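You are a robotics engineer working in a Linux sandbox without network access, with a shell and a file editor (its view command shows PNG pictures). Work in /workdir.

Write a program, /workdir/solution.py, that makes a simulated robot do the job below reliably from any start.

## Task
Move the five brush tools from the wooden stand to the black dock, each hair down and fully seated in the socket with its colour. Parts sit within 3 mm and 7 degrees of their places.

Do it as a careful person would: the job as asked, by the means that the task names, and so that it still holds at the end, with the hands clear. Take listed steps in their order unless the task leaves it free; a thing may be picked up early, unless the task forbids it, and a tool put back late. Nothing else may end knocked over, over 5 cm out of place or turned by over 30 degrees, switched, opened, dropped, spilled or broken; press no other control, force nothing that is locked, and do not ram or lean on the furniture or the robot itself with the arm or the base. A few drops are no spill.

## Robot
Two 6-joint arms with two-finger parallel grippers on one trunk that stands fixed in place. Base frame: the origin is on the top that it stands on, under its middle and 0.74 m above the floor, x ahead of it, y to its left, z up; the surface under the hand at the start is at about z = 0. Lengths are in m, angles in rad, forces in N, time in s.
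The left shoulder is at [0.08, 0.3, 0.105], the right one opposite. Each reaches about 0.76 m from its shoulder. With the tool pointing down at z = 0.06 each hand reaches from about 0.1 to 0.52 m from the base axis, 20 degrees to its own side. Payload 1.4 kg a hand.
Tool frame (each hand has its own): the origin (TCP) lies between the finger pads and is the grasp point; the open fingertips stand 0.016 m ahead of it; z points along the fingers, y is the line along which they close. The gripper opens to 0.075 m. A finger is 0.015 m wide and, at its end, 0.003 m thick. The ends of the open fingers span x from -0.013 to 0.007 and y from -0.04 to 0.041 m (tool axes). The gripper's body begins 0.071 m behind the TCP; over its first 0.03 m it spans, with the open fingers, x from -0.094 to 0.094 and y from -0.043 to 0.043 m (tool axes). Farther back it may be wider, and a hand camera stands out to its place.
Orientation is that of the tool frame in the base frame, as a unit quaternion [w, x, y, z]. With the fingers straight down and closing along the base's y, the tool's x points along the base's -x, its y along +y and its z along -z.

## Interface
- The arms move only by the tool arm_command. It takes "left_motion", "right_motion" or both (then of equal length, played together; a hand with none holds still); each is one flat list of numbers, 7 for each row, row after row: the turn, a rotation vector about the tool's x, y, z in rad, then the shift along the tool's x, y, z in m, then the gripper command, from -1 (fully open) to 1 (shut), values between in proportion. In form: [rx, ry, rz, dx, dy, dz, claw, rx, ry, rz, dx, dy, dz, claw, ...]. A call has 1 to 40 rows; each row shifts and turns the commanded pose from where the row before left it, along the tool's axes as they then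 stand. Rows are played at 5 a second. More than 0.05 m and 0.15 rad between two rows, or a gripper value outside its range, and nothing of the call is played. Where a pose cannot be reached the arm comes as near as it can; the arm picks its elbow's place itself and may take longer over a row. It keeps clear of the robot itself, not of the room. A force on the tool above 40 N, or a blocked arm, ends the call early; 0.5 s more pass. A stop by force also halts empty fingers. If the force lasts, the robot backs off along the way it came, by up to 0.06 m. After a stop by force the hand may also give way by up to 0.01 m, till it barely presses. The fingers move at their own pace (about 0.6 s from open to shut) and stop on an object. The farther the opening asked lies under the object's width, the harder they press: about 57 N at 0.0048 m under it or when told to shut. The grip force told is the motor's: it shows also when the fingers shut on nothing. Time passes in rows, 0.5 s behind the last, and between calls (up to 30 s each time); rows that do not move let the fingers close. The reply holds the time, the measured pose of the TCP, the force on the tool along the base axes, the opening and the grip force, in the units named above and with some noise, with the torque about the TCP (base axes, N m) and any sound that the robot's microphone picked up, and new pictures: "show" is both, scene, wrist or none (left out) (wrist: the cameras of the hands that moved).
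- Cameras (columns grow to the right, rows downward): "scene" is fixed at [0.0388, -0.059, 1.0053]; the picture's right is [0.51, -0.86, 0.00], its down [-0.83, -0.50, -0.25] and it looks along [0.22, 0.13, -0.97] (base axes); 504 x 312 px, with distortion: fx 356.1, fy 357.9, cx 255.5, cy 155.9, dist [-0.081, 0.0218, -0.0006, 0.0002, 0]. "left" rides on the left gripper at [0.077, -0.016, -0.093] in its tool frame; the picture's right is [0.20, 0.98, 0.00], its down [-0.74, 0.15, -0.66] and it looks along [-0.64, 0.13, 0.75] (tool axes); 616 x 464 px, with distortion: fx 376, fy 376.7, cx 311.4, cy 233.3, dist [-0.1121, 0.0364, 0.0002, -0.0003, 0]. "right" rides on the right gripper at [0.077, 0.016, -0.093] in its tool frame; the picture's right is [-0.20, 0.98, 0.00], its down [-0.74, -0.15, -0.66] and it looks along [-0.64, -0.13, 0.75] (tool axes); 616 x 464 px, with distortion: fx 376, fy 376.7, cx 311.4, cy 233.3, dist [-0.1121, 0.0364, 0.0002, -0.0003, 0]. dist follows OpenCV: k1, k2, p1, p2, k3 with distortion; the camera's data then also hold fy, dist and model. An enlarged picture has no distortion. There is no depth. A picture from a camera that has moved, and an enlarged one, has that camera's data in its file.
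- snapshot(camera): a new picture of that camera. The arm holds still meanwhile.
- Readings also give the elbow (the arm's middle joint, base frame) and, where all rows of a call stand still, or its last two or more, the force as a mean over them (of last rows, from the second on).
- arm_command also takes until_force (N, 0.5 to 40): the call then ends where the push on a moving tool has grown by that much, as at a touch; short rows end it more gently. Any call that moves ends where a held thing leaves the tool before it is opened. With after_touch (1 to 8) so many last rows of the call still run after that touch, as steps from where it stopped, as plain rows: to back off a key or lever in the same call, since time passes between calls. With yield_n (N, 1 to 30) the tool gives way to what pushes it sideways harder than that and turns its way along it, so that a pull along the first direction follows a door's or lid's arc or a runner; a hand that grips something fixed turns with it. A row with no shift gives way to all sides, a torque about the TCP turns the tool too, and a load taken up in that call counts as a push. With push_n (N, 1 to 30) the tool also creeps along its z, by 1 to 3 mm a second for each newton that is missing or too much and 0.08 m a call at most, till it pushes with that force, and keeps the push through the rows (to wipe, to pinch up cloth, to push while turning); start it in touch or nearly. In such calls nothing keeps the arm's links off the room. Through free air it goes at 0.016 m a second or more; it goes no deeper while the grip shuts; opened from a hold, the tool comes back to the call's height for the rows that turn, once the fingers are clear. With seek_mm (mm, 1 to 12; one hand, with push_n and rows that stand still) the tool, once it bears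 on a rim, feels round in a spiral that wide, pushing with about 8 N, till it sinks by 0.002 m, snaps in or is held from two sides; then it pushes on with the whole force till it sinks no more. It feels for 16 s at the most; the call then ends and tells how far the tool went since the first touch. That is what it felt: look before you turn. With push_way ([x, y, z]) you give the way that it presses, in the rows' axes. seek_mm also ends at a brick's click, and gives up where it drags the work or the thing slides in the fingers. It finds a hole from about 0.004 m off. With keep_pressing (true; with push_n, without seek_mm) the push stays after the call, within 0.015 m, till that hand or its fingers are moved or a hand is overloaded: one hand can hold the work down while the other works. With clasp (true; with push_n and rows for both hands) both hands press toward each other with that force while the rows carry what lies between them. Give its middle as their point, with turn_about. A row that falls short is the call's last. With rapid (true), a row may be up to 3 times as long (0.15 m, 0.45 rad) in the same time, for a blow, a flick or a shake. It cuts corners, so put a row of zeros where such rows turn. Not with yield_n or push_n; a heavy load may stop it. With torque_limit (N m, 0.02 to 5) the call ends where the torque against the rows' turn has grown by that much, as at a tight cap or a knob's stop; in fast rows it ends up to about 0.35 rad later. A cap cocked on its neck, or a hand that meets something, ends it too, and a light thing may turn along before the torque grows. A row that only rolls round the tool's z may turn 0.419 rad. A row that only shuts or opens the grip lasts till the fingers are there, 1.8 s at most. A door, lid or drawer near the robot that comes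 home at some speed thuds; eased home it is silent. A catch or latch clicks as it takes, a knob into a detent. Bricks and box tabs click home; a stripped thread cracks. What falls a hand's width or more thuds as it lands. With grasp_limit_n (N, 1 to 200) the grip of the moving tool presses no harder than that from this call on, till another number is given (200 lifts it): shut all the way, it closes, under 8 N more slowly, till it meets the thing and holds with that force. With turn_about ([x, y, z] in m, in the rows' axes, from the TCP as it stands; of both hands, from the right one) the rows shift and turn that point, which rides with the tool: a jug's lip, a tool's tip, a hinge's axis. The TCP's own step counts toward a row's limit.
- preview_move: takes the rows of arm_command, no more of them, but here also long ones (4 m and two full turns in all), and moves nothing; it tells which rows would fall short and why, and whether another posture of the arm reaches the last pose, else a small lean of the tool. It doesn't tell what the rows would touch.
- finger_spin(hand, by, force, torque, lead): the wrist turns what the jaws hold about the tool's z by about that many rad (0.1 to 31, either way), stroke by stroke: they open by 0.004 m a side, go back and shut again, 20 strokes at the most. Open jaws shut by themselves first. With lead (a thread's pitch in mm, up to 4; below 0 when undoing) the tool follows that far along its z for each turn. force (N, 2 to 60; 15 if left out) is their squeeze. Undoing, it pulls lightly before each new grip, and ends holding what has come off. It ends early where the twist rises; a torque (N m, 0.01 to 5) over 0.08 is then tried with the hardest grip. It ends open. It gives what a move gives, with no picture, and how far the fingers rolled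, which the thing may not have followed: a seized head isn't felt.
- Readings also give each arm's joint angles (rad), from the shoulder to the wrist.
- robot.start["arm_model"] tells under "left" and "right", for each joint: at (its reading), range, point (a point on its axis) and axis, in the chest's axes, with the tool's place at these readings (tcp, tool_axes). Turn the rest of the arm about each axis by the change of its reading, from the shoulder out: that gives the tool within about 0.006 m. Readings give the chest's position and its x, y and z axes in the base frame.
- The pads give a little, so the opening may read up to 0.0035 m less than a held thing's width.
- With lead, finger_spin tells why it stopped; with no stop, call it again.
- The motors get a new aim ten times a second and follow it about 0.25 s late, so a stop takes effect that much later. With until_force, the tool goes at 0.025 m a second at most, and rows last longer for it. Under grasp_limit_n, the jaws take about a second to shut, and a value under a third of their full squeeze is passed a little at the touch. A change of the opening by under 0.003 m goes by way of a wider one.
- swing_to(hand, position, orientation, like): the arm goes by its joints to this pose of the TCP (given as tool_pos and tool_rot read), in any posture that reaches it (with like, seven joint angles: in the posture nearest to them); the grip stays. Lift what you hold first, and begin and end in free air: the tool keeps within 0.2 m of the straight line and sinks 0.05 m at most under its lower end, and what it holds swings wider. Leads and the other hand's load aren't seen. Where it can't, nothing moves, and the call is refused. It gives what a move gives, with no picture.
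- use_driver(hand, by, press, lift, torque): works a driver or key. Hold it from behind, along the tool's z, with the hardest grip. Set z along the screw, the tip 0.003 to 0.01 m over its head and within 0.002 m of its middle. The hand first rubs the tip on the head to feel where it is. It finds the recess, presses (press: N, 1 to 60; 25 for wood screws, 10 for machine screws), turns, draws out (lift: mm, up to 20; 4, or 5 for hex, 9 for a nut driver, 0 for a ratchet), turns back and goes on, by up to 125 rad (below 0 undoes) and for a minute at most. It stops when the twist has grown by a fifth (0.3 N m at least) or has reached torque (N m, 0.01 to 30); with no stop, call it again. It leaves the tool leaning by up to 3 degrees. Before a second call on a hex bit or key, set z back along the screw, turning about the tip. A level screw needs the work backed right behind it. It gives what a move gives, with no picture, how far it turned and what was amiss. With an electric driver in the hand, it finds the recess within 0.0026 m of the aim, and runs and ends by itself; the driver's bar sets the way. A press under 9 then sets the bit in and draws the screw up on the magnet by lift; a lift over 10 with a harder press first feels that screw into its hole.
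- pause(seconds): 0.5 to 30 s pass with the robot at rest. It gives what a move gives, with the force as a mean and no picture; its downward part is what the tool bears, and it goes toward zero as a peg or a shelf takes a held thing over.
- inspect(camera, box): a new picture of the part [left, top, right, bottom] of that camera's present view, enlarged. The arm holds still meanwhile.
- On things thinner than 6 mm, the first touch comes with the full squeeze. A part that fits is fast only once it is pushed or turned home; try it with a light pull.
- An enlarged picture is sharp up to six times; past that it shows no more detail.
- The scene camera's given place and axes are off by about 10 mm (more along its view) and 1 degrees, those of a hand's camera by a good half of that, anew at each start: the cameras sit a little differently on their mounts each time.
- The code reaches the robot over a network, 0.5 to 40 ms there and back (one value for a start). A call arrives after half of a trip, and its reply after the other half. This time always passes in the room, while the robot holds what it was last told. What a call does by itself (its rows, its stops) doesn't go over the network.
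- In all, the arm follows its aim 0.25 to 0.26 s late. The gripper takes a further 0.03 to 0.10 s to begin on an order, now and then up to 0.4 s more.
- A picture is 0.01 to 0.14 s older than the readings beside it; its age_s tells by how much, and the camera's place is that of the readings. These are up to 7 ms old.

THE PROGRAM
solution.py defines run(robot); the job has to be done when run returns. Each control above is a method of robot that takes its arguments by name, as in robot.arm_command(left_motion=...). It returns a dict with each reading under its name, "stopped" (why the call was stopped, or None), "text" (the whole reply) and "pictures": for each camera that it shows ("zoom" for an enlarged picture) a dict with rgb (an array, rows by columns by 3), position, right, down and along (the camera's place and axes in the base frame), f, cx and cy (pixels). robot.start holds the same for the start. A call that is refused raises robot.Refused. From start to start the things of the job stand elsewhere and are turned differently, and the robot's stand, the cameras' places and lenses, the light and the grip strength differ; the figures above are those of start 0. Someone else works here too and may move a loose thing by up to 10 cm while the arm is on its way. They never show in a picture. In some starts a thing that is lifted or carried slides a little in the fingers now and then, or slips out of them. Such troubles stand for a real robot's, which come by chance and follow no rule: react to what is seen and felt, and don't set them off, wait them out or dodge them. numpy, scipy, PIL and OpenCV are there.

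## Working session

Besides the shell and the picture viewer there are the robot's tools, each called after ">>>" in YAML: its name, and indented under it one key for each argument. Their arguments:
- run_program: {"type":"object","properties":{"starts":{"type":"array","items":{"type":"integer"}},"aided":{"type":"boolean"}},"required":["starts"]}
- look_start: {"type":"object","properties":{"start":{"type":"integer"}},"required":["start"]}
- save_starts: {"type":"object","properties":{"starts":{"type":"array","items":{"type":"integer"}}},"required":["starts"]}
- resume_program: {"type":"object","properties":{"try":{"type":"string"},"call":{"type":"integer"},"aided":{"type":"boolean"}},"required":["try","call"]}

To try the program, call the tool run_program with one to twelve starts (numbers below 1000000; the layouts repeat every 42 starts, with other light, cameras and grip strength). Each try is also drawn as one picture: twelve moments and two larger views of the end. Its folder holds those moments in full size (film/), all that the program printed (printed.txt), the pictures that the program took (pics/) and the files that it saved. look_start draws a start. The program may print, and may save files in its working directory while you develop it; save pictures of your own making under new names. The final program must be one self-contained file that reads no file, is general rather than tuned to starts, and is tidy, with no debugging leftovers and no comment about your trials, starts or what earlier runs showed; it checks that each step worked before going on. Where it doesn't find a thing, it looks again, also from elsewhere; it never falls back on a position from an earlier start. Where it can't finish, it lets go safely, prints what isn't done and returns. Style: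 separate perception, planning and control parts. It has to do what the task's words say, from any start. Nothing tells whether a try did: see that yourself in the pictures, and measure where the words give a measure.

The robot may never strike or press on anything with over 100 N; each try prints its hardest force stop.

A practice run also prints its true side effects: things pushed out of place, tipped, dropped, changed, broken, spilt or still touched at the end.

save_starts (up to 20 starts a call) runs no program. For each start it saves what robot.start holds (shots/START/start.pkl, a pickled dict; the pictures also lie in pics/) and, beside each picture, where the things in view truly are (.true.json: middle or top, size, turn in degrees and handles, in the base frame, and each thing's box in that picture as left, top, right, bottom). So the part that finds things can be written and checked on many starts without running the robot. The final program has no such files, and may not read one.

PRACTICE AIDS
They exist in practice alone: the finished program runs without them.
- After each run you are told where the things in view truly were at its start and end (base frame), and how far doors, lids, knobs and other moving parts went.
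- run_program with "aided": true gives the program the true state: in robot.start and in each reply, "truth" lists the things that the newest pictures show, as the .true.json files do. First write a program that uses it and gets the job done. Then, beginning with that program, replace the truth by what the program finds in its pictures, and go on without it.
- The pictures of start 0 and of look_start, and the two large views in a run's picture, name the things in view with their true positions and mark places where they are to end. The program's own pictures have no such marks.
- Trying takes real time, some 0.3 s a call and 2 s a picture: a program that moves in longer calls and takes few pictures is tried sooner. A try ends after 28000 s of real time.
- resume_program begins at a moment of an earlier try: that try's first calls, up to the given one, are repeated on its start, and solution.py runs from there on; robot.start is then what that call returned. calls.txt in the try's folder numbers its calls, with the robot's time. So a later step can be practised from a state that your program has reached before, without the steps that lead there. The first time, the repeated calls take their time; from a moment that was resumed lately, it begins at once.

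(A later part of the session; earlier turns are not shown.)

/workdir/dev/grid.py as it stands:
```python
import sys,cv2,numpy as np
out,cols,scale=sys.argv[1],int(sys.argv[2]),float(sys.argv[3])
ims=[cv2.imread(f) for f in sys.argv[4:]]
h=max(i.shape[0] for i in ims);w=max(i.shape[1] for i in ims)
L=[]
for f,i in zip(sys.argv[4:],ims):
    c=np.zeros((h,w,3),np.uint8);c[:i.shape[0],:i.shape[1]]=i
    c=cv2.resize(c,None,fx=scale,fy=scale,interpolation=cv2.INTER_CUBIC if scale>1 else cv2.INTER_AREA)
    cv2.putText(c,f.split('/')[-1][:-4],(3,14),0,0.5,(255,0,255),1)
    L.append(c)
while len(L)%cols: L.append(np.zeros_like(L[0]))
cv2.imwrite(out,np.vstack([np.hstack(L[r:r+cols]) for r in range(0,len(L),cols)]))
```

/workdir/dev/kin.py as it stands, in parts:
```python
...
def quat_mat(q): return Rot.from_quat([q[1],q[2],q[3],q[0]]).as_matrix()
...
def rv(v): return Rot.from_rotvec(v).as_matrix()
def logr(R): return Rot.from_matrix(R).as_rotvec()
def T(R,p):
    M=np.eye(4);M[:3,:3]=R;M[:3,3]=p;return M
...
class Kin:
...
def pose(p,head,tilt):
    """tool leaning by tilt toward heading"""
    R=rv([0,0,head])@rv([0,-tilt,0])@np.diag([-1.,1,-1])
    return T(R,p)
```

>>> run_program:
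  starts: [14]
  aided: true

```text
start 14: the program ran to its end; ended at 53 s after 58 calls; force stops 0; side effects: none; picture: runs/006_start14/film.png
truly, at the start (base frame, m): yellow brush tool middle [0.363, 0.249, 0.071], turned -77.0 degrees; blue brush tool middle [0.261, 0.169, 0.071], turned -162.0 degrees; red brush tool middle [0.335, 0.18, 0.071], turned -32.0 degrees; white brush tool middle [0.289, 0.238, 0.071], turned -132.0 degrees; green brush tool middle [0.307, 0.11, 0.071], turned -52.0 degrees; drying stand middle [0.305, 0.192, 0.041], turned -112.0 degrees; leaflet middle [0.573, -0.062, 0.133], turned -80.0 degrees
truly, at the end (base frame, m): yellow brush tool middle [0.363, 0.249, 0.071], turned -77.0 degrees; blue brush tool middle [0.261, 0.169, 0.071], turned -162.0 degrees; red brush tool middle [0.335, 0.18, 0.071], turned -32.0 degrees; white brush tool middle [0.289, 0.238, 0.071], turned -132.0 degrees; green brush tool middle [0.307, 0.11, 0.071], turned -52.0 degrees; drying stand middle [0.305, 0.192, 0.041], turned -112.0 degrees; leaflet middle [0.573, -0.062, 0.133], turned -80.0 degrees
[ 0.17  0.2  -0.3   0.36  0.3   0.28] [1.0, 0.2, -0.4] None 0.29
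t 21.9 err [-1.1  0.5 -0.3] [-0.08  0.41 -0.14] fk [-0.5 -0.3  0.4] dq [ 0.17 -0.05 -0.08  0.44  0.3   0.29] [-0.7, 0.2, -1.1] None 0.3
t 22.6 err [-1.2 -0.1 -0.1] [-0.08  0.41 -0.14] fk [-0.2  0.2  0.1] dq [ 0.11 -0.07 -0.03  0.35  0.18  0.11] [-0.5, 0.7, 0.0] None 0.29
t 23.4 err [-1.4  0.3 -0.6] [-0.11  0.41 -0.03] fk [-0.3  0.1  0.1] dq [ 0.17 -0.09  0.08  0.32  0.18  0.11] [-1.4, -0.2, -0.6] None 0.29
t 24.1 err [-0.3  0.5  0.3] [-0.22  0.27 -0.06] fk [-0.1 -0.4 -0.5] dq [ 0.11  0.24 -0.26  0.39  0.19 -0.  ] [-0.6, 0.7, -0.8] None 0.28
t 24.8 err [-0.6  0.  -0.3] [-0.22  0.41 -0.06] fk [ 0.1  0.1 -0.1] dq [ 0.11  0.22 -0.19  0.34  0.19 -0.  ] [-1.0, 0.1, -0.7] None 0.54
t 25.5 err [-0.5  0.4  0.6] [-0.22  0.27 -0.06] fk [ 0.2 -0.  -0.1] dq [ 0.17  0.2  -0.35  0.41  0.18 -0.  ] [0.0, 0.1, 0.2] None 0.33
t 26.2 err [0.6 0.  0.8] [-0.22  0.27 -0.06] fk [0.  0.1 0.4] dq [ 0.11  0.27 -0.54  0.34  0.19 -0.  ] [1.0, -0.3, 0.4] None 0.27
t 26.9 err [ 1.1 -0.1  0.7] [-0.14  0.16  0.08] fk [ 0.   0.3 -0. ] dq [ 0.11  0.41 -0.54  0.27  0.13 -0.  ] [0.9, 0.8, 0.7] None 0.27
t 27.6 err [1.1 0.3 0.4] [-0.22  0.16 -0.06] fk [ 0.  -0.2  0.6] dq [ 0.11  0.31 -0.49  0.2   0.19 -0.  ] [0.9, -0.2, 0.3] None 0.28
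t 28.4 err [ 2.1 -0.1  0.5] [-0.11  0.05 -0.03] fk [-0.3  0.3  0.2] dq [ 0.11  0.45 -0.55  0.12  0.13 -0.  ] [0.7, 0.0, 0.8] None 0.27
t 29.1 err [1.1 0.1 1. ] [-0.11  0.05 -0.03] fk [ 0.1 -0.1  0.1] dq [ 0.11  0.29 -0.48  0.16  0.19 -0.  ] [0.8, -0.5, 0.8] None 0.27
t 29.8 err [ 1.  -0.4  0. ] [-0.11  0.05 -0.03] fk [-0.3  0.   0.4] dq [ 0.    0.2  -0.25  0.07  0.13 -0.  ] [1.2, -0.3, 1.3] None 0.28
t 32.9 err [-0.5 -0.2  0. ] [ 0.16 -0.2   0.37] fk [ 0.1 -0.1  0.1] dq [-0.01 -0.31  0.36 -0.26 -0.1  -0.2 ] [-0.6, -0.6, -0.6] None 2.29
t 36.0 err [-0.4 -0.2  0. ] [-0.17 -0.21 -0.36] fk [ 0.1 -0.2  0.4] dq [ 0.2  -0.32  0.26 -0.28  0.53  0.42] [-0.9, 0.2, -1.4] None 2.79
t 37.2 err [ 0.5 -0.1  0.4] [-0.25 -0.08  0.02] fk [-0.1  0.1 -0.1] dq [ 0.08  0.3  -0.52  0.39  0.24 -0.09] [-1.0, -0.3, -1.0] None 1.22
t 40.1 err [1.  0.2 0.6] [-0.24 -0.06 -0.12] fk [-0.2  0.1  0.5] dq [ 0.04  0.11 -0.56  0.81  0.15 -0.45] [-0.2, -0.6, 1.0] None 2.11
t 44.7 err [0.2 0.2 0.4] [-0.24 -0.44  0.06] fk [ 0.   0.2 -0.1] dq [ 0.06  0.04 -0.58  1.2   0.   -1.04] [0.7, -0.5, 0.1] None 2.64
t 53.2 err [ 0.  -0.6 -0.2] [-0.24  0.6   0.03] fk [-0.7  0.3 -0.4] dq [-0.06 -0.11 -0.21  0.81 -0.25  0.17] [0.2, 0.6, 1.4] None 4.1
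```

```bash
cd /workdir; head -c 6500 runs/006_start14/printed.txt; ls runs/006_start14/pics | grep png; python3 dev/grid.py tmp/g.png 2 1.5 runs/006_start14/pics/*zoom.png
```

```text
/workdir/runs/006_start14 ['.link', 'solution.py', 'printed.txt', 'pics']
['Refused', 'start']
t 1.9 err [0.5 0.5 0.2] [0.   0.27 0.  ] fk [-0.3 -0.2 -0.4] dq [ 0.11  0.31 -0.3   0.3   0.13  0.11] [0.4, -0.3, 0.2] None 1.65
t: 1.9
left_tool_pos: [0.3972, 0.2982, 0.134]
left_tool_rot: [-0.002, -0.002, 1.0, -0.001]
left_wrist_force: [-0.5, 0.9, -0.4]
left_wrist_torque: [-0.01, 0.02, 0.0]
left_opening: 0.0749
left_grip_force: 0.1
left_joint angles: [0.003, 0.436, 0.0, 1.255, 1.454, 1.569, 0.005]
left_elbow: [0.192, 0.2999, 0.3442]
right_tool_pos: [0.3505, -0.2995, 0.2002]
right_tool_rot: [0.245, 0.0, 0.969, 0.0]
right_wrist_force: [0.4, -0.3, 0.2]
right_wrist_torque: [0.02, -0.01, 0.01]
right_opening: 0.0749
right_grip_force: 0.1
right_joint angles: [0.002, -0.183, 0.0, 1.723, 1.107, 1.573, 0.002]
right_elbow: [0.032, -0.3, 0.365]
right joints allow a turn about the tool's z of: [2.094, -2.094]
chest position: [-0.0001, -0.0, 0.105]
chest axes: [[1.0, 0.0, 0.0], [0.0, 1.0, 0.0], [0.0, 0.0, 1.0]]
head pan, tilt: [0.154, 0.874]
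t 2.7 err [0.4 0.6 0.1] [0.   0.27 0.  ] fk [-0.2  0.  -0.3] dq [ 0.11  0.31 -0.3   0.3   0.01  0.11] [0.4, -0.4, 0.4] None 0.27
t 3.4 err [0.4 0.6 0.1] [0.   0.27 0.  ] fk [-0.2  0.  -0.3] dq [ 0.11  0.31 -0.3   0.3   0.01  0.11] [0.5, 0.7, -0.5] None 0.28
t 4.1 err [0.4 0.6 0.1] [0.   0.27 0.  ] fk [-0.2  0.  -0.3] dq [ 0.11  0.31 -0.3   0.3   0.01  0.11] [0.0, 0.3, 0.2] None 0.32
t 4.8 err [ 0.6  0.8 -0.1] [-0.03  0.05  0.11] fk [ 0.   0.1 -0.1] dq [ 0.17  0.2  -0.14  0.03  0.01  0.11] [0.0, 0.6, -1.1] None 0.29
t 5.5 err [ 0.3  0.3 -0.1] [0.   0.05 0.  ] fk [-0.2 -0.3 -0.4] dq [ 0.    0.07  0.03 -0.02  0.01 -0.  ] [0.0, 0.0, -0.9] None 0.29
t 6.2 err [0.  0.  0.4] [0.   0.05 0.  ] fk [ 0.1 -0.   0.5] dq [ 0.    0.01 -0.2   0.1   0.01 -0.  ] [-0.4, -0.3, -1.1] None 0.3
t 7.0 err [0.7 0.2 0.9] [-0.03 -0.06  0.11] fk [ 0.   0.3 -0.1] dq [ 0.11  0.22 -0.36  0.17  0.01 -0.  ] [-0.7, -0.3, -0.1] None 0.3
t 7.7 err [ 0.2  0.7 -0.2] [-0.03 -0.06  0.11] fk [ 0.1 -0.2  0.2] dq [ 0.11  0.09 -0.07  0.    0.01 -0.  ] [0.3, 0.6, -0.3] None 0.52
t 8.4 err [1.2 0.6 0.6] [-0.03 -0.06  0.11] fk [-0.1 -0.1  0.1] dq [ 0.11  0.24 -0.34  0.07  0.01 -0.  ] [0.2, 0.0, 0.7] None 0.28
t 9.1 err [-0.2  0.5  0.5] [-0.03  0.27  0.11] fk [0.3 0.  0.3] dq [ 0.11  0.26 -0.47  0.4   0.01 -0.  ] [0.3, -0.1, 0.7] None 0.28
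t 9.8 err [ 0.3  0.3 -0.2] [-0.03  0.3   0.11] fk [-0.4  0.2  0.4] dq [ 0.11  0.28 -0.36  0.4   0.01 -0.  ] [1.0, 0.5, 1.6] None 0.29
t 10.5 err [-0.2  0.  -0.1] [0.  0.3 0. ] fk [ 0.1 -0.   0.3] dq [ 0.    0.23 -0.31  0.33  0.01 -0.  ] [0.8, 0.3, 0.7] None 0.29
t 11.2 err [-0.5 -0.1 -0.1] [0.  0.3 0. ] fk [ 0.1 -0.   0.7] dq [ 0.    0.13 -0.31  0.38  0.01 -0.12] [1.1, 0.6, 1.1] None 0.29
t 11.9 err [-0.2  0.5  0.7] [-0.03  0.3   0.11] fk [-0.   0.   0.4] dq [ 0.11  0.25 -0.54  0.54  0.01 -0.  ] [0.9, -0.7, -0.2] None 0.28
t 12.7 err [-0.5  0.   0. ] [-0.14  0.3   0.08] fk [ 0.1 -0.1 -0. ] dq [ 0.    0.2  -0.25  0.36  0.01 -0.11] [1.6, 0.1, 0.5] None 0.29
t 13.4 err [-0.1  0.   0. ] [-0.14  0.3   0.08] fk [-0.3  0.2 -0. ] dq [ 0.06  0.2  -0.25  0.36 -0.03 -0.23] [-0.3, 0.2, 0.3] None 0.5
t 14.1 err [-0.3 -0.2 -0.3] [-0.14  0.3   0.08] fk [-0.1  0.1  0.3] dq [-0.    0.19 -0.24  0.36 -0.02 -0.23] [0.2, -0.4, 1.2] None 0.28
t 14.8 err [-0.2  0.  -0.2] [-0.06  0.3   0.22] fk [-0.3 -0.   0.2] dq [-0.    0.18 -0.23  0.35 -0.07 -0.24] [0.0, 0.5, 0.7] None 0.28
t 15.5 err [-0.3  0.4  0. ] [-0.06  0.27  0.22] fk [-0.2 -0.4 -0. ] dq [ 0.05  0.17 -0.22  0.35  0.05 -0.13] [0.7, -0.4, -0.7] None 0.27
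t 16.2 err [-0.3 -0.5 -0.3] [-0.06  0.27  0.22] fk [-0.2 -0.   0.3] dq [-0.12  0.15 -0.21  0.35 -0.11 -0.3 ] [0.5, -0.1, 0.1] None 0.29
t 16.9 err [-0.4  0.1 -0.1] [-0.06  0.27  0.22] fk [-0.2  0.1  0.1] dq [ 0.05  0.13 -0.19  0.34 -0.05 -0.24] [-0.2, 0.6, -1.2] None 0.36
t 17.6 err [-0.4  0.2 -0.3] [-0.11  0.41 -0.03] fk [-0.2  0.1  0.3] dq [ 0.11  0.15 -0.21  0.35  0.11  0.1 ] [0.3, 0.2, -0.5] None 0.3
t 18.4 err [-0.6  0.1 -0.6] [-0.22  0.41 -0.06] fk [-0.4  0.2  0.5] dq [ 0.16  0.05 -0.11  0.35  0.22  0.16] [0.4, 0.0, -0.4] None 0.34
t 19.1 err [-0.1  0.   0.2] [-0.22  0.27 -0.06] fk [-0.2 -0.1  0.1] dq [ 0.11  0.18 -0.29  0.35  0.27  0.16] [-0.5, -1.0, -0.9] None 0.48
t 19.8 err [-0.1  0.   0.2] [-0.19  0.27 -0.17] fk [-0.2  0.2  0.1] dq [ 0.17  0.19 -0.3   0.36  0.26  0.16] [0.5, 0.0, -0.4] None 0.29
t 20.5 err [-0.1  0.6  0.2] [-0.08  0.27 -0.14] fk [-0.2 -0.1  0.1] dq [ 0.23  0.2  -0.3   0.36  0.31  0.28] [0.4, 0.2, -0.1] None 0.3
t 21.2 err [-0.2  0.3  0.1] [-0.08  0.27 -0.14] fk [-0.  -0.1  0.2] dq [ 0.17  0.2  -0.3   0.36  0.3   0.28] [1.0, 0.2, -0.4] None 0.29
t 21.9 err [-1.1  0.5 -0.3] [-0.08  0.41 -0.14] fk [-0.5 -0.3  0.4] dq [ 0.17 -0.05 -0.08  0.44  0.3   0.29] [-0.7, 0.2, -1.1] None 0.3
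t 22.6 err [-1.2 -0.1 -0.1] [-0.08  0.41 -0.14] fk [-0.2  0.2  0.1] dq [ 0.11 -0.07 -0.03  0.35  0.18  0.11] [-0.5, 0.7, 0.0] None 0.29
t 23.4 err [-1.4  0.3 -0.6] [-0.11  0.41 -0.03] fk [-0.3  0.1  0.1] dq [ 0.17 -0.09  0.08  0.32  0.18  0.11] [-1.4, -0.2, -0.6] None 0.29
t 24.1 err [-0.3  0.5  0.3] [-0.22  0.27 -0.06] fk [-0.1 -0.4 -0.5] dq [ 0.11  0.24 -0.26  0.39  0.19 -0.  ] [-0.6, 0.7, -0.8] None 0.28
t 24.8 err [-0.6  0.  -0.3] [-0.22  0.41 -0.06] fk [ 0.1  0.1 -0.1] dq [ 0.11  0.22 -0.19  0.34  0.19 -0.  ] [-1.0, 0.1, -0.7] None 0.54
t 25.5 err [-0.5  0.4  0.6] [-0.22  0.27 -0.06] fk [ 0.2 -0.  -0.1] dq [ 0.17  0.2  -0.35  0.41  0.18 -0.  ] [0.0, 0.1, 0.2] None 0.33
t 26.2 err [0.6 0.  0.8] [-0.22  0.27 -0.06] fk [0.  0.1 0.4] dq [ 0.11  0.27 -0.54  0.34  0.19 -0.  ] [1.0, -0.3, 0.4] None 0.27
t 26.9 err [ 1.1 -0.1  0.7] [-0.14  0.16  0.08] fk [ 0.   0.3 -0. ] dq [ 0.11  0.41 -0.54  0.27  0.13 -0.  ] [0.9, 0.8, 0.7] None 0.27
t 27.6 err [1.1 0.3 0.4] [-0.22  0.16 -0.06] fk [ 0.  -0.2  0.6] dq [ 0.11  0.31 -0.49  0.2   0.19 -0.  ] [0.9, -0.2, 0.3] None 0.28
t 28.4 err [ 2.1 -0.1  0.5] [-0.11  0.05 -0.03] fk [-0.3  0.3  0.2] dq [ 0.11  0.45 -0.55  0.12  0.13 -0.  ] [0.7, 0.0, 0.8] None 0.27
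t 29.1 err [1.1 0.1 1. ] [-0.11  0.05 -0.03] fk [ 0.1 -0.1  0.1] dq [ 0.11  0.29 -0.48  0.16  0.19 -0.  ] [0.8, -0.5, 0.8] None 0.27
t 29.8 err [ 1.  -0.4  0. ] [-0.11  0.05 -0.03] fk [-0.3  0.   0.4] dq [ 0.    0.2  -0.25  0.07  0.13 -0.  ] [1.2, -0.3, 1.3] None 0.28
t 32.9 err [-0.5 -0.2  0. ] [ 0.16 -0.2   0.37] fk [ 0.1 -0.1  0.1] dq [-0.01 -0.31  0.36 -0.26 -0.1  -0.2 ] [-0.6, -0.6, -0.6] None 2.29
t 36.0 err [-0.4 -0.2  0. ] [-0.17 -0.21 -0.36] fk [ 0.1 -0.2  0.4] dq [ 0.2  -0.32  0.26 -0000_left.png
000_right.png
000_scene.png
001_right.png
001_scene.png
046_right.png
046_scene.png
047_scene.png
048_zoom.png
049_right.png
049_scene.png
050_scene.png
051_zoom.png
052_right.png
052_scene.png
053_scene.png
054_zoom.png
055_right.png
055_scene.png
056_scene.png
057_zoom.png
058_right.png
058_scene.png
059_scene.png
060_zoom.png
061_right.png
061_scene.png
062_scene.png
063_zoom.png
```

View /workdir/tmp/g.png

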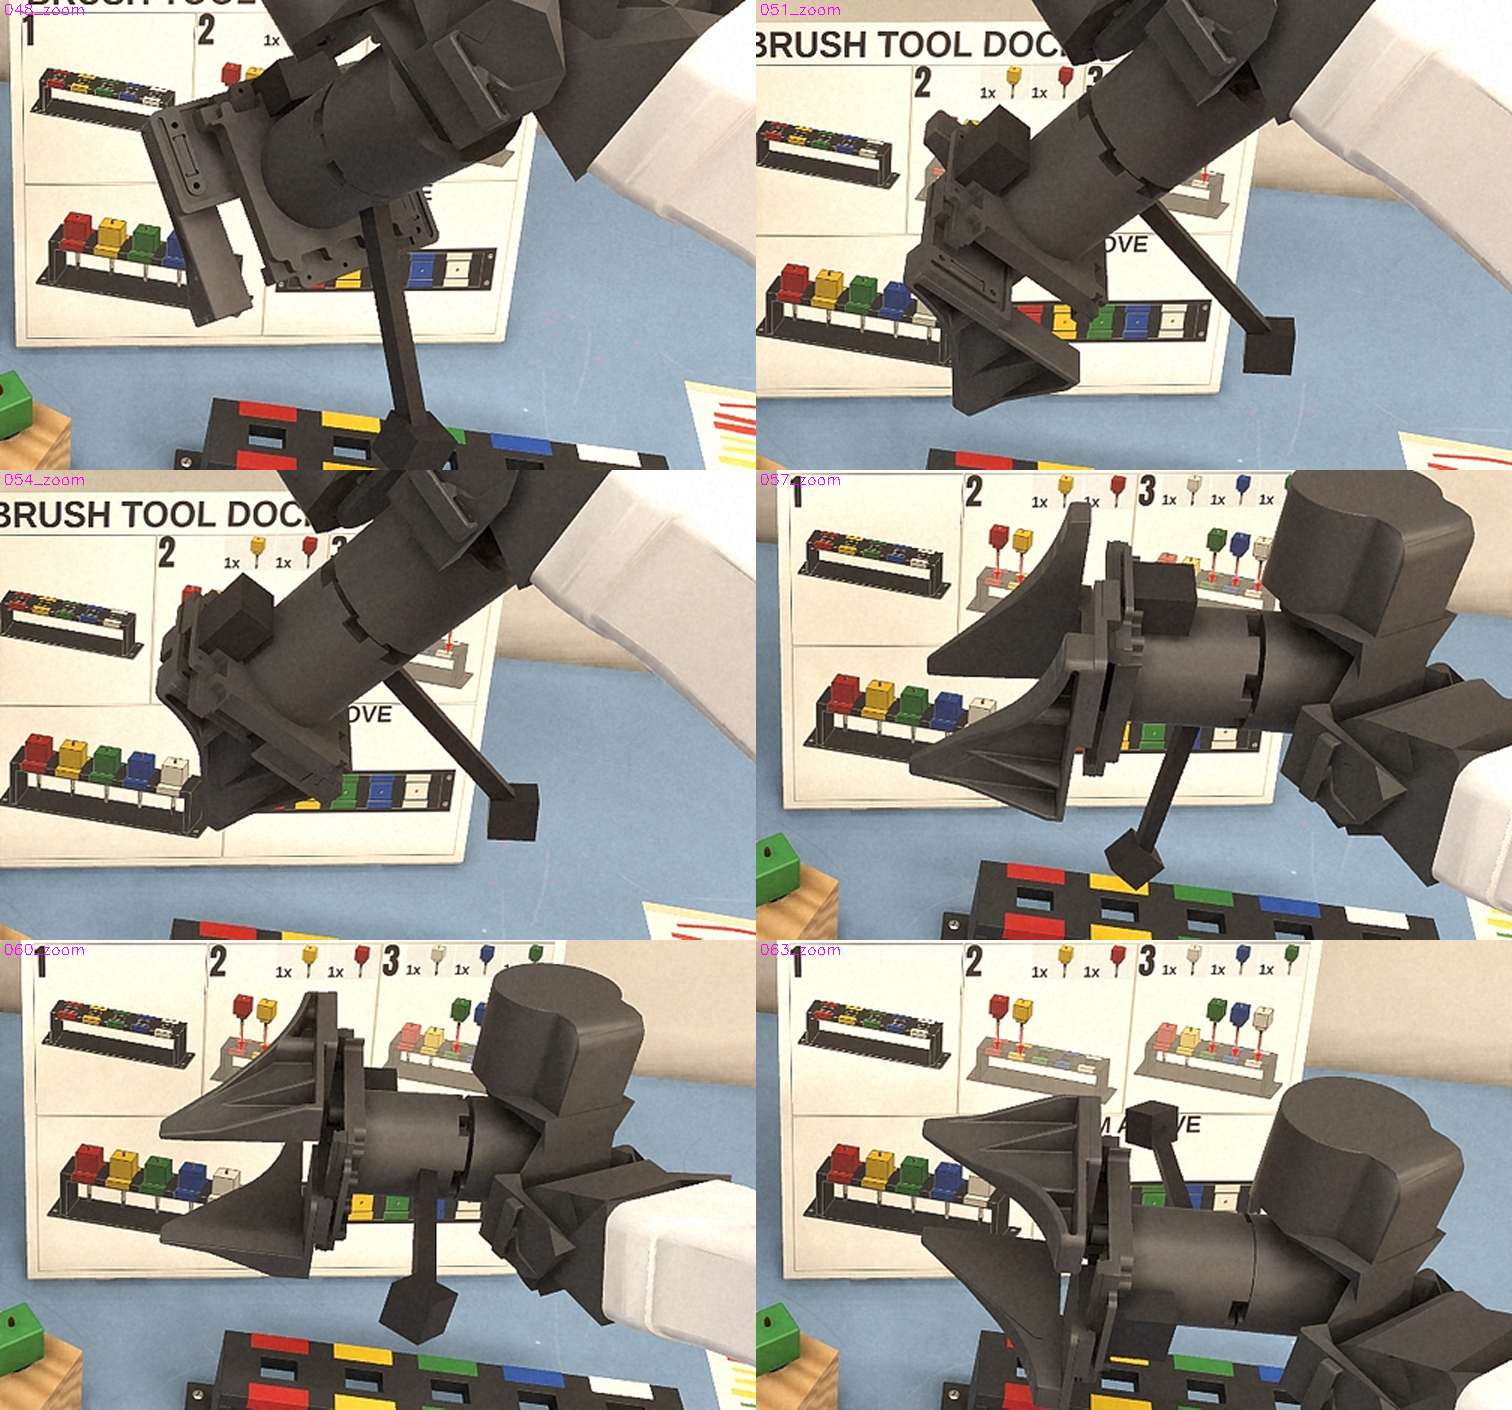

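```bash
cd /workdir; P=runs/006_start14/pics; python3 dev/grid.py tmp/g.png 2 1.2 $P/001_right.png $P/046_right.png $P/049_right.png $P/052_right.png
```

```text
(no output)
```

View /workdir/tmp/g.png

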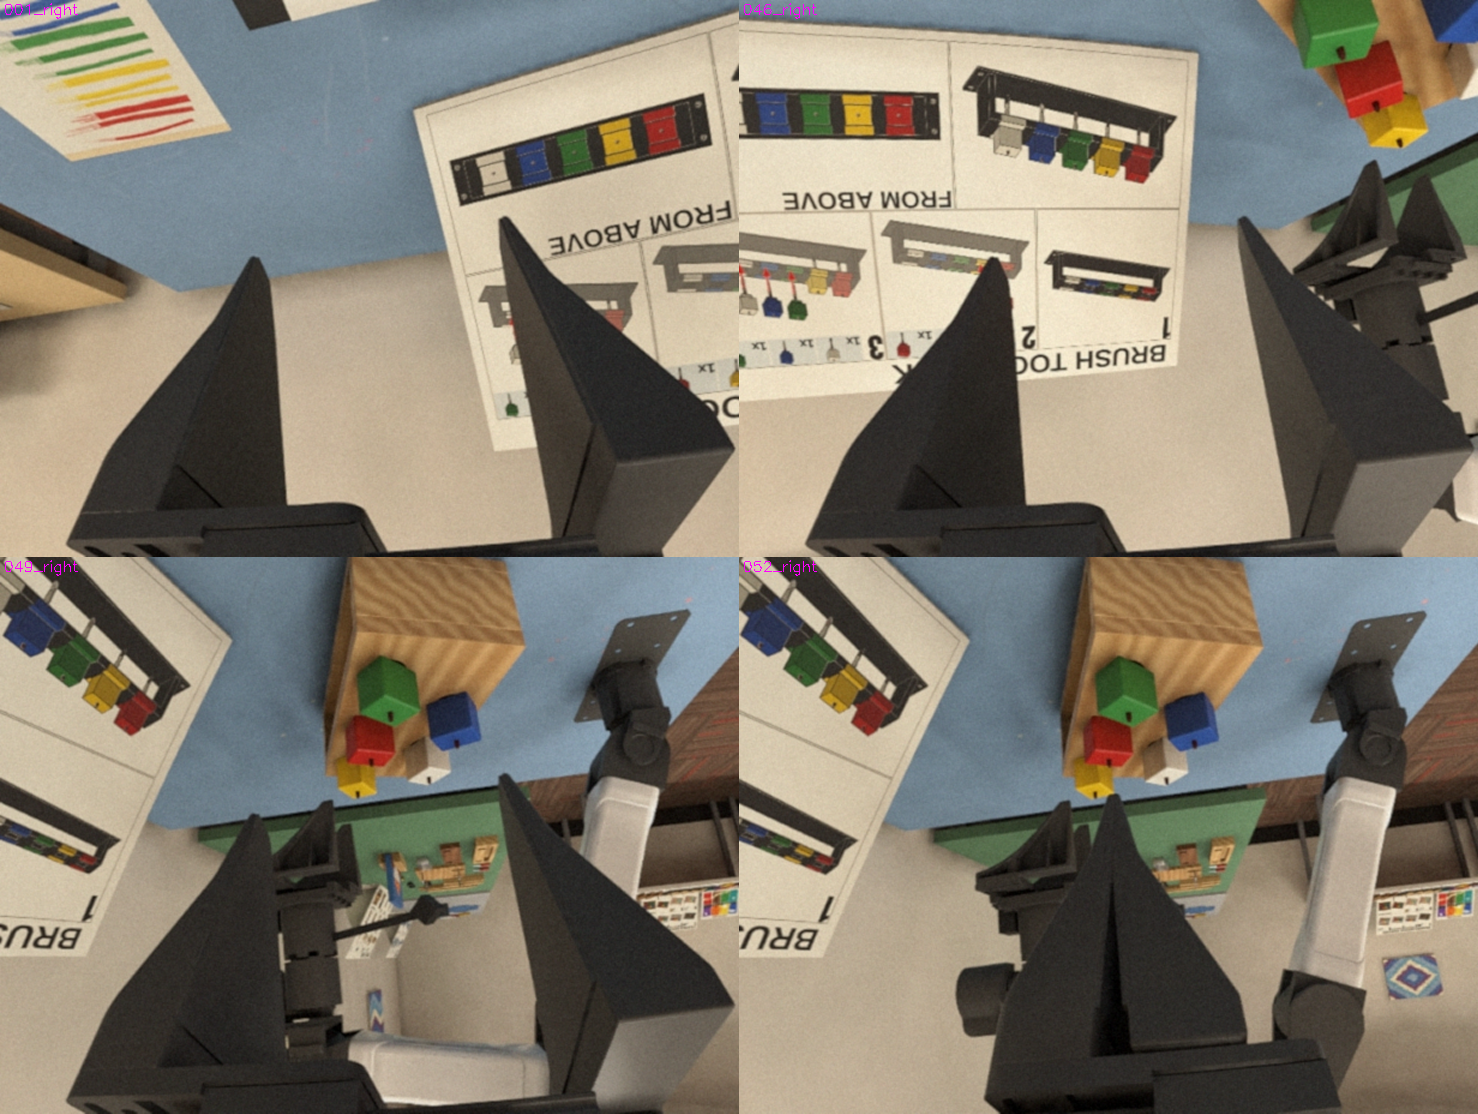

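```bash
cd /workdir; cat > dev/lab.py <<'E'
import pickle,time
from kin import *
def meas(r,s): return T(quat_mat(r[s+'_tool_rot']),r[s+'_tool_pos'])
def rows(A,B,g,step=0.02,ast=0.08):
    n=int(max(1,np.ceil(np.linalg.norm(B[:3,3]-A[:3,3])/step),np.ceil(np.linalg.norm(logr(A[:3,:3].T@B[:3,:3]))/ast)))
    w=logr(A[:3,:3].T@B[:3,:3]);out=[];C=A
    for i in range(1,n+1):
        N=T(A[:3,:3]@rv(w*i/n),A[:3,3]+(B[:3,3]-A[:3,3])*i/n)
        D=np.linalg.inv(C)@N;out+=list(logr(D[:3,:3]))+list(D[:3,3])+[g];C=N
    return [float(x) for x in out]
class Lab:
    def __init__(s,robot):
        s.robot=robot;s.r=robot.start;s.K={a:Kin(s.r,a) for a in('left','right')}
        s.C={a:meas(s.r,a) for a in s.K};s.g={a:-1 for a in s.K};s.log=[('start',s.r)]
        s.scene=s.r['pictures']['scene']
    def go(s,a,B,g=None,tag='',step=0.02,**kw):
        if g is not None: s.g[a]=g
        R=rows(s.C[a],B,s.g[a],step)
        while R:
            k=dict(kw) if len(R)<=280 else {}
            r=s.robot.arm_command(**{a+'_motion':R[:280]},**k);R=R[280:]
        s.C[a]=B;M=meas(r,a);s.r=r;s.log.append((tag,r))
        print(tag,a,'t',r['t'],'err',np.round((M[:3,3]-B[:3,3])*1e3,1),np.round(np.degrees(logr(M[:3,:3]@B[:3,:3].T)),2),r[a+'_wrist_force'],r[a+'_opening'],r[a+'_grip_force'],r['stopped'])
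        return r
    def by(s,a,d,**kw): return s.go(a,T(s.C[a][:3,:3],s.C[a][:3,3]+d),**kw)
    def zoom(s,P,half,tag='zoom'):
        p=s.scene;d=np.array(P)-p['position'];z=d@p['along'];u=p['cx']+p['f']*(d@p['right'])/z;v=p['cy']+p['f']*(d@p['down'])/z
        w=p['f']*half/z;h=w*0.62
        r=s.robot.inspect(camera='scene',box=[int(max(0,u-w)),int(max(0,v-h)),int(min(504,u+w)),int(min(312,v+h))]);s.log.append((tag,r));return r
    def save(s): pickle.dump(s.log,open('log.pkl','wb'))
E
cat > solution.py <<'E'
import sys
sys.path.insert(0,'/workdir/dev')
from lab import *
def run(robot):
    L=Lab(robot);print(robot.start['truth'])
    a='left';h=np.radians(-72);t=np.radians(25);P=np.array([0.261,0.169,0.102])
    L.zoom([0.3,0.19,0.07],0.16);L.zoom([0.3,-0.13,0.05],0.19)
    for y in(-0.03,-0.13,-0.23): L.zoom([0.3,y,0.05],0.09)
    L.by(a,[0,0,0.04]);L.go(a,pose(P+[-0.03,0.06,0.12],h,t),show='wrist')
    L.go(a,pose(P+[0,0,0.06],h,t),show='wrist')
    L.go(a,pose(P,h,t),show='wrist');L.zoom(P,0.09)
    r=L.by(a,[0,0,0],g=1,show='wrist');L.zoom(P,0.09)
    L.by(a,[0,0,0.03],show='wrist');L.zoom(P,0.09)
    r=L.by(a,[0,0,0.09],show='wrist');print(r['truth'])
    Q=np.array([0.22,0.05,0.25])
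    r=L.go(a,pose(Q,-1.57,t),show='both');L.zoom(Q-[0,0,0.03],0.09);print(r['truth'])
    r=L.go(a,pose(Q,-1.0,0.5),show='both');L.zoom(Q-[0,0,0.03],0.09);print(r['truth'])
    r=L.go(a,pose(Q,-1.57,t)@T(np.eye(3),[0,0,0]),show='both')
    r=L.go(a,T(rv([0,0.75,0])@L.C[a][:3,:3],Q),show='both');L.zoom(Q,0.1);print(r['truth'])
    r=L.go(a,pose(Q,-1.57,t))
    L.go(a,pose(P+[0,0,0.12],h,t));L.go(a,pose(P+[0,0,0.002],h,t));L.by(a,[0,0,0],g=-1);L.by(a,[0,0,0.08],show='both')
    L.save()
E
```

```text
(no output)
```

>>> run_program:
  starts: [14]
  aided: true

```text
start 14: the program ran to its end; ended at 27 s after 27 calls; force stops 1, the hardest at 40 N; side effects: none; picture: runs/007_start14/film.png
truly, at the start (base frame, m): yellow brush tool middle [0.363, 0.249, 0.071], turned -77.0 degrees; blue brush tool middle [0.261, 0.169, 0.071], turned -162.0 degrees; red brush tool middle [0.335, 0.18, 0.071], turned -32.0 degrees; white brush tool middle [0.289, 0.238, 0.071], turned -132.0 degrees; green brush tool middle [0.307, 0.11, 0.071], turned -52.0 degrees; drying stand middle [0.305, 0.192, 0.041], turned -112.0 degrees; leaflet middle [0.573, -0.062, 0.133], turned -80.0 degrees
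truly, at the end (base frame, m): blue brush tool middle [0.304, 0.159, 0.1], turned -141.0 degrees; red brush tool middle [0.336, 0.181, 0.071], turned -33.0 degrees; white brush tool middle [0.289, 0.238, 0.071], turned -132.0 degrees; green brush tool middle [0.306, 0.108, 0.071], turned -51.0 degrees; drying stand middle [0.305, 0.192, 0.041], turned -112.0 degrees; leaflet middle [0.573, -0.062, 0.133], turned -80.0 degrees
tre': [0.215, 0.041, 0.22], 'size': [0.036, 0.028, 0.104], 'yaw': -148.0, 'tilt': 6, 'foot_top_z': [0.167, 0.273]}, {'name': 'red brush tool', 'centre': [0.335, 0.18, 0.071], 'size': [0.036, 0.028, 0.104], 'yaw': -32.0, 'tilt': 0, 'foot_top_z': [0.019, 0.123]}, {'name': 'white brush tool', 'centre': [0.289, 0.238, 0.071], 'size': [0.036, 0.028, 0.104], 'yaw': -132.0, 'tilt': 0, 'foot_top_z': [0.019, 0.123]}, {'name': 'green brush tool', 'centre': [0.307, 0.11, 0.071], 'size': [0.036, 0.028, 0.104], 'yaw': -52.0, 'tilt': 0, 'foot_top_z': [0.019, 0.123]}, {'name': 'drying stand', 'centre': [0.305, 0.192, 0.041], 'size': [0.23, 0.12, 0.082], 'yaw': -112.0, 'tilt': 0, 'foot_top_z': [0.0, 0.082]}, {'name': 'leaflet', 'centre': [0.573, -0.062, 0.133], 'size': [0.42, 0.193, 0.265], 'yaw': -80.0, 'tilt': 0, 'foot_top_z': [0.0, 0.265]}]
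 left t 17.8 err [-1.2  0.8 -2.8] [-0.08 -0.33  0.36] [0.8, -1.6, 0.6] 0.0353 57.6 None
 left t 18.9 err [-1.6  0.6 -4.8] [ -0.16 -35.15   0.48] [-0.2, 0.1, -0.5] 0.0353 57.5 None
[{'name': 'yellow brush tool', 'centre': [0.363, 0.249, 0.071], 'size': [0.036, 0.028, 0.104], 'yaw': -77.0, 'tilt': 0, 'foot_top_z': [0.019, 0.123]}, {'name': 'blue brush tool', 'centre': [0.212, 0.043, 0.216], 'size': [0.036, 0.028, 0.104], 'yaw': 179.0, 'tilt': 6, 'foot_top_z': [0.162, 0.269]}, {'name': 'red brush tool', 'centre': [0.335, 0.18, 0.071], 'size': [0.036, 0.028, 0.104], 'yaw': -32.0, 'tilt': 0, 'foot_top_z': [0.019, 0.123]}, {'name': 'white brush tool', 'centre': [0.289, 0.238, 0.071], 'size': [0.036, 0.028, 0.104], 'yaw': -132.0, 'tilt': 0, 'foot_top_z': [0.019, 0.123]}, {'name': 'green brush tool', 'centre': [0.307, 0.11, 0.071], 'size': [0.036, 0.028, 0.104], 'yaw': -52.0, 'tilt': 0, 'foot_top_z': [0.019, 0.123]}, {'name': 'drying stand', 'centre': [0.305, 0.192, 0.041], 'size': [0.23, 0.12, 0.082], 'yaw': -112.0, 'tilt': 0, 'foot_top_z': [0.0, 0.082]}, {'name': 'leaflet', 'centre': [0.573, -0.062, 0.133], 'size': [0.42, 0.193, 0.265], 'yaw': -80.0, 'tilt': 0, 'foot_top_z': [0.0, 0.265]}]
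 left t 21.5 err [-2.4  0.6 -5.7] [ -0.37 -34.56   0.21] [-0.5, 0.1, -1.0] 0.0353 57.2 None
 left t 23.5 err [ 5.5  1.5 21.1] [ -0.26 -34.6    0.39] [-0.7, -0.4, 0.7] 0.0353 56.9 None
 left t 25.2 err [72.2  0.5 43.2] [ -0.37 -34.73   0.43] [-0.1, -0.4, 0.6] 0.0353 56.9 None
 left t 26.1 err [72.5  0.1 42.3] [ -0.29 -34.45   0.35] [-0.7, 0.0, -0.3] 0.0745 0.0 None
 left t 27.4 err [28.6 -0.5 29.7] [ -0.43 -34.7    0.15] [-1.4, 0.8, 0.4] 0.0745 0.2 None
```

```bash
cd /workdir; R=runs/007_start14; grep -v "^\[{" $R/printed.txt; python3 - <<'E'
import pickle
L=pickle.load(open('/workdir/runs/007_start14/log.pkl','rb'))
for t,r in L:
    if r.get('stopped'): print(r['text'][:1500])
    if 'truth' in r and 'left_tool_pos' in r: print(r['left_tool_pos'],[(x['centre'],x['yaw'],x['tilt']) for x in r['truth'] if 'blue' in x['name']])
E
ls $R/pics | grep png | tr '\n' ' '; python3 dev/grid.py tmp/g.png 3 1.0 $R/pics/*zoom.png
```

```text
 left t 1.0 err [ -0.7   0.  -21.2] [ 0.   -0.11 -0.11] [-1.5, 0.5, -0.6] 0.0749 0.1 None
 left t 4.9 err [  0.5   1.3 -22.4] [-0.07 -0.48  0.19] [0.5, 0.2, 0.9] 0.0749 0.1 None
 left t 6.4 err [ -1.3  -0.2 -21.2] [-0.25 -0.39 -0.01] [0.3, 0.9, 1.3] 0.0749 0.1 None
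 left t 7.7 err [-0.8 -0.8 -2.5] [-0.25 -0.39 -0.01] [-1.0, 0.3, 3.1] 0.0749 0.0 stopped in row 3 (left hand): the force on the tool passed its limit at 40 N (the readings are from after the stop); the commanded pose is now the measured one
 left t 9.1 err [-0.5 -0.6 -2.2] [-0.51 -0.37 -0.1 ] [-0.5, -0.5, 0.2] 0.0357 57.7 None
 left t 10.1 err [-1.3  0.3 -3.1] [-0.44 -0.27 -0.11] [0.0, -0.3, -1.0] 0.0357 57.5 None
 left t 11.6 err [-1.4  0.7 -3. ] [-0.44 -0.27 -0.11] [-1.1, 0.0, -2.1] 0.0357 58.0 None
 left t 13.5 err [-1.5  0.4 -3.5] [-0.07 -0.22  0.09] [-0.2, 1.7, -1.6] 0.0357 57.8 None
 left t 15.6 err [-1.9  1.4 -3.3] [-0.12  0.07 -0.1 ] [0.0, -0.1, -0.8] 0.0357 57.7 None
 left t 17.8 err [-1.2  0.8 -2.8] [-0.08 -0.33  0.36] [0.8, -1.6, 0.6] 0.0353 57.6 None
 left t 18.9 err [-1.6  0.6 -4.8] [ -0.16 -35.15   0.48] [-0.2, 0.1, -0.5] 0.0353 57.5 None
 left t 21.5 err [-2.4  0.6 -5.7] [ -0.37 -34.56   0.21] [-0.5, 0.1, -1.0] 0.0353 57.2 None
 left t 23.5 err [ 5.5  1.5 21.1] [ -0.26 -34.6    0.39] [-0.7, -0.4, 0.7] 0.0353 56.9 None
 left t 25.2 err [72.2  0.5 43.2] [ -0.37 -34.73   0.43] [-0.1, -0.4, 0.6] 0.0353 56.9 None
 left t 26.1 err [72.5  0.1 42.3] [ -0.29 -34.45   0.35] [-0.7, 0.0, -0.3] 0.0745 0.0 None
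 left t 27.4 err [28.6 -0.5 29.7] [ -0.43 -34.7    0.15] [-1.4, 0.8, 0.4] 0.0745 0.2 None
[0.3972, 0.2982, 0.134] [([0.261, 0.169, 0.071], -162.0, 0)]
[0.3965, 0.2982, 0.1528] [([0.261, 0.169, 0.071], -162.0, 0)]
[0.2315, 0.2303, 0.1996] [([0.261, 0.169, 0.071], -162.0, 0)]
[0.2597, 0.1688, 0.1408] [([0.261, 0.169, 0.071], -162.0, 0)]
t: 7.7
left_tool_pos: [0.2602, 0.1682, 0.0995]
left_tool_rot: [0.179, 0.574, 0.789, -0.127]
left_wrist_force: [-1.0, 0.3, 3.1]
left_wrist_torque: [-0.01, 0.07, -0.04]
left_opening: 0.0749
left_grip_force: 0.0
left_joint angles: [0.494, -0.311, 0.0, 2.192, 0.925, 1.272, -0.714]
left_elbow: [0.0069, 0.329, 0.3561]
right_tool_pos: [0.3979, -0.2979, 0.1345]
right_tool_rot: [0.0, 0.001, 1.0, 0.001]
right_wrist_force: [0.4, -0.1, 0.2]
right_wrist_torque: [0.0, 0.0, 0.0]
right_opening: 0.0749
right_grip_force: 0.0
right_joint angles: [0.005, 0.436, 0.0, 1.253, 1.452, 1.569, 0.007]
right_elbow: [0.192, -0.2991, 0.344]
left joints allow a turn about the tool's z of: [1.396, -2.967]
chest position: [-0.0001, -0.0, 0.105]
chest axes: [[1.0, 0.0, 0.0], [0.0, 1.0, 0.0], [0.0, 0.0, 1.0]]
head pan, tilt: [0.154, 0.874]
stops so far: 1, the hardest at 40 N
stopped in row 3 (left hand): the force on the tool passed its limit at 40 N (the readings are from after the stop); the commanded pose is now the measured one
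[0.2602, 0.1682, 0.0995] [([0.261, 0.169, 0.071], -162.0, 0)]
[0.2605, 0.1684, 0.0998] [([0.261, 0.168, 0.072], -163.0, 2)]
[0.2597, 0.1693, 0.1289] [([0.26, 0.169, 0.101], -163.0, 2)]
[0.2596, 0.1697, 0.219] [([0.26, 0.169, 0.191], -163.0, 2)]
[0.2185, 0.0504, 0.2465] [([0.216, 0.043, 0.218], 180.0, 2)]
[0.2181, 0.0514, 0.2467] [([0.215, 0.041, 0.22], -148.0, 6)]
[0.2188, 0.0508, 0.2472] [([0.216, 0.043, 0.219], 180.0, 2)]
[0.2184, 0.0506, 0.2452] [([0.212, 0.043, 0.216], 179.0, 6)]
[0.2176, 0.0506, 0.2443] [([0.226, 0.043, 0.227], -179.0, 36)]
[0.2665, 0.1705, 0.2431] [([0.279, 0.168, 0.227], -157.0, 36)]
[0.3332, 0.1695, 0.1472] [([0.346, 0.169, 0.131], -157.0, 36)]
[0.3335, 0.1691, 0.1463] [([0.347, 0.164, 0.125], -168.0, 55)]
[0.2896, 0.1685, 0.2137] [([0.304, 0.159, 0.1], -141.0, 90)]
000_left.png 000_right.png 000_scene.png 001_zoom.png 002_zoom.png 003_zoom.png 004_zoom.png 005_zoom.png 007_left.png 008_left.png 010_left.png 011_zoom.png 012_left.png 013_zoom.png 014_left.png 015_zoom.png 016_left.png 018_left.png 018_scene.png 019_zoom.png 020_left.png 020_scene.png 021_zoom.png 022_left.png 022_scene.png 023_left.png 023_scene.png 024_zoom.png 030_left.png 030_scene.png 
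```

View /workdir/tmp/g.png

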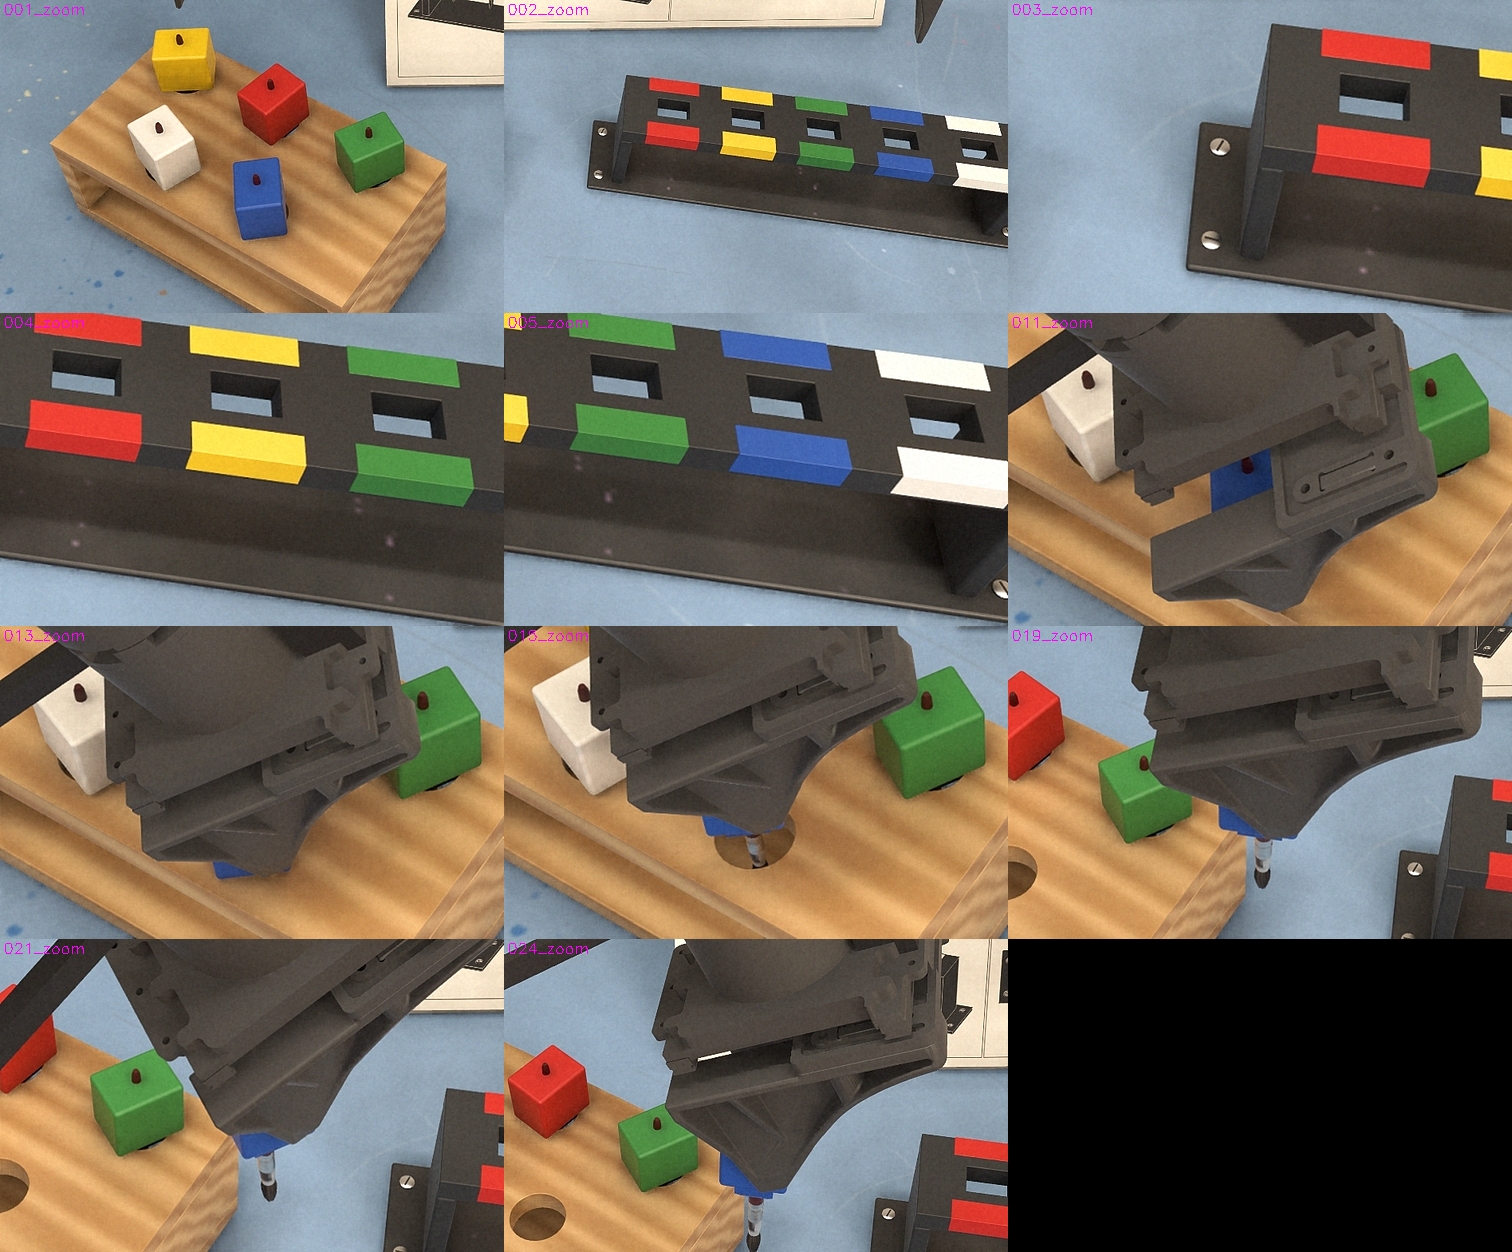

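```bash
cd /workdir; P=runs/007_start14/pics; python3 dev/grid.py tmp/g.png 2 1.2 $P/007_left.png $P/008_left.png $P/010_left.png $P/012_left.png $P/014_left.png $P/018_left.png
```

```text
(no output)
```

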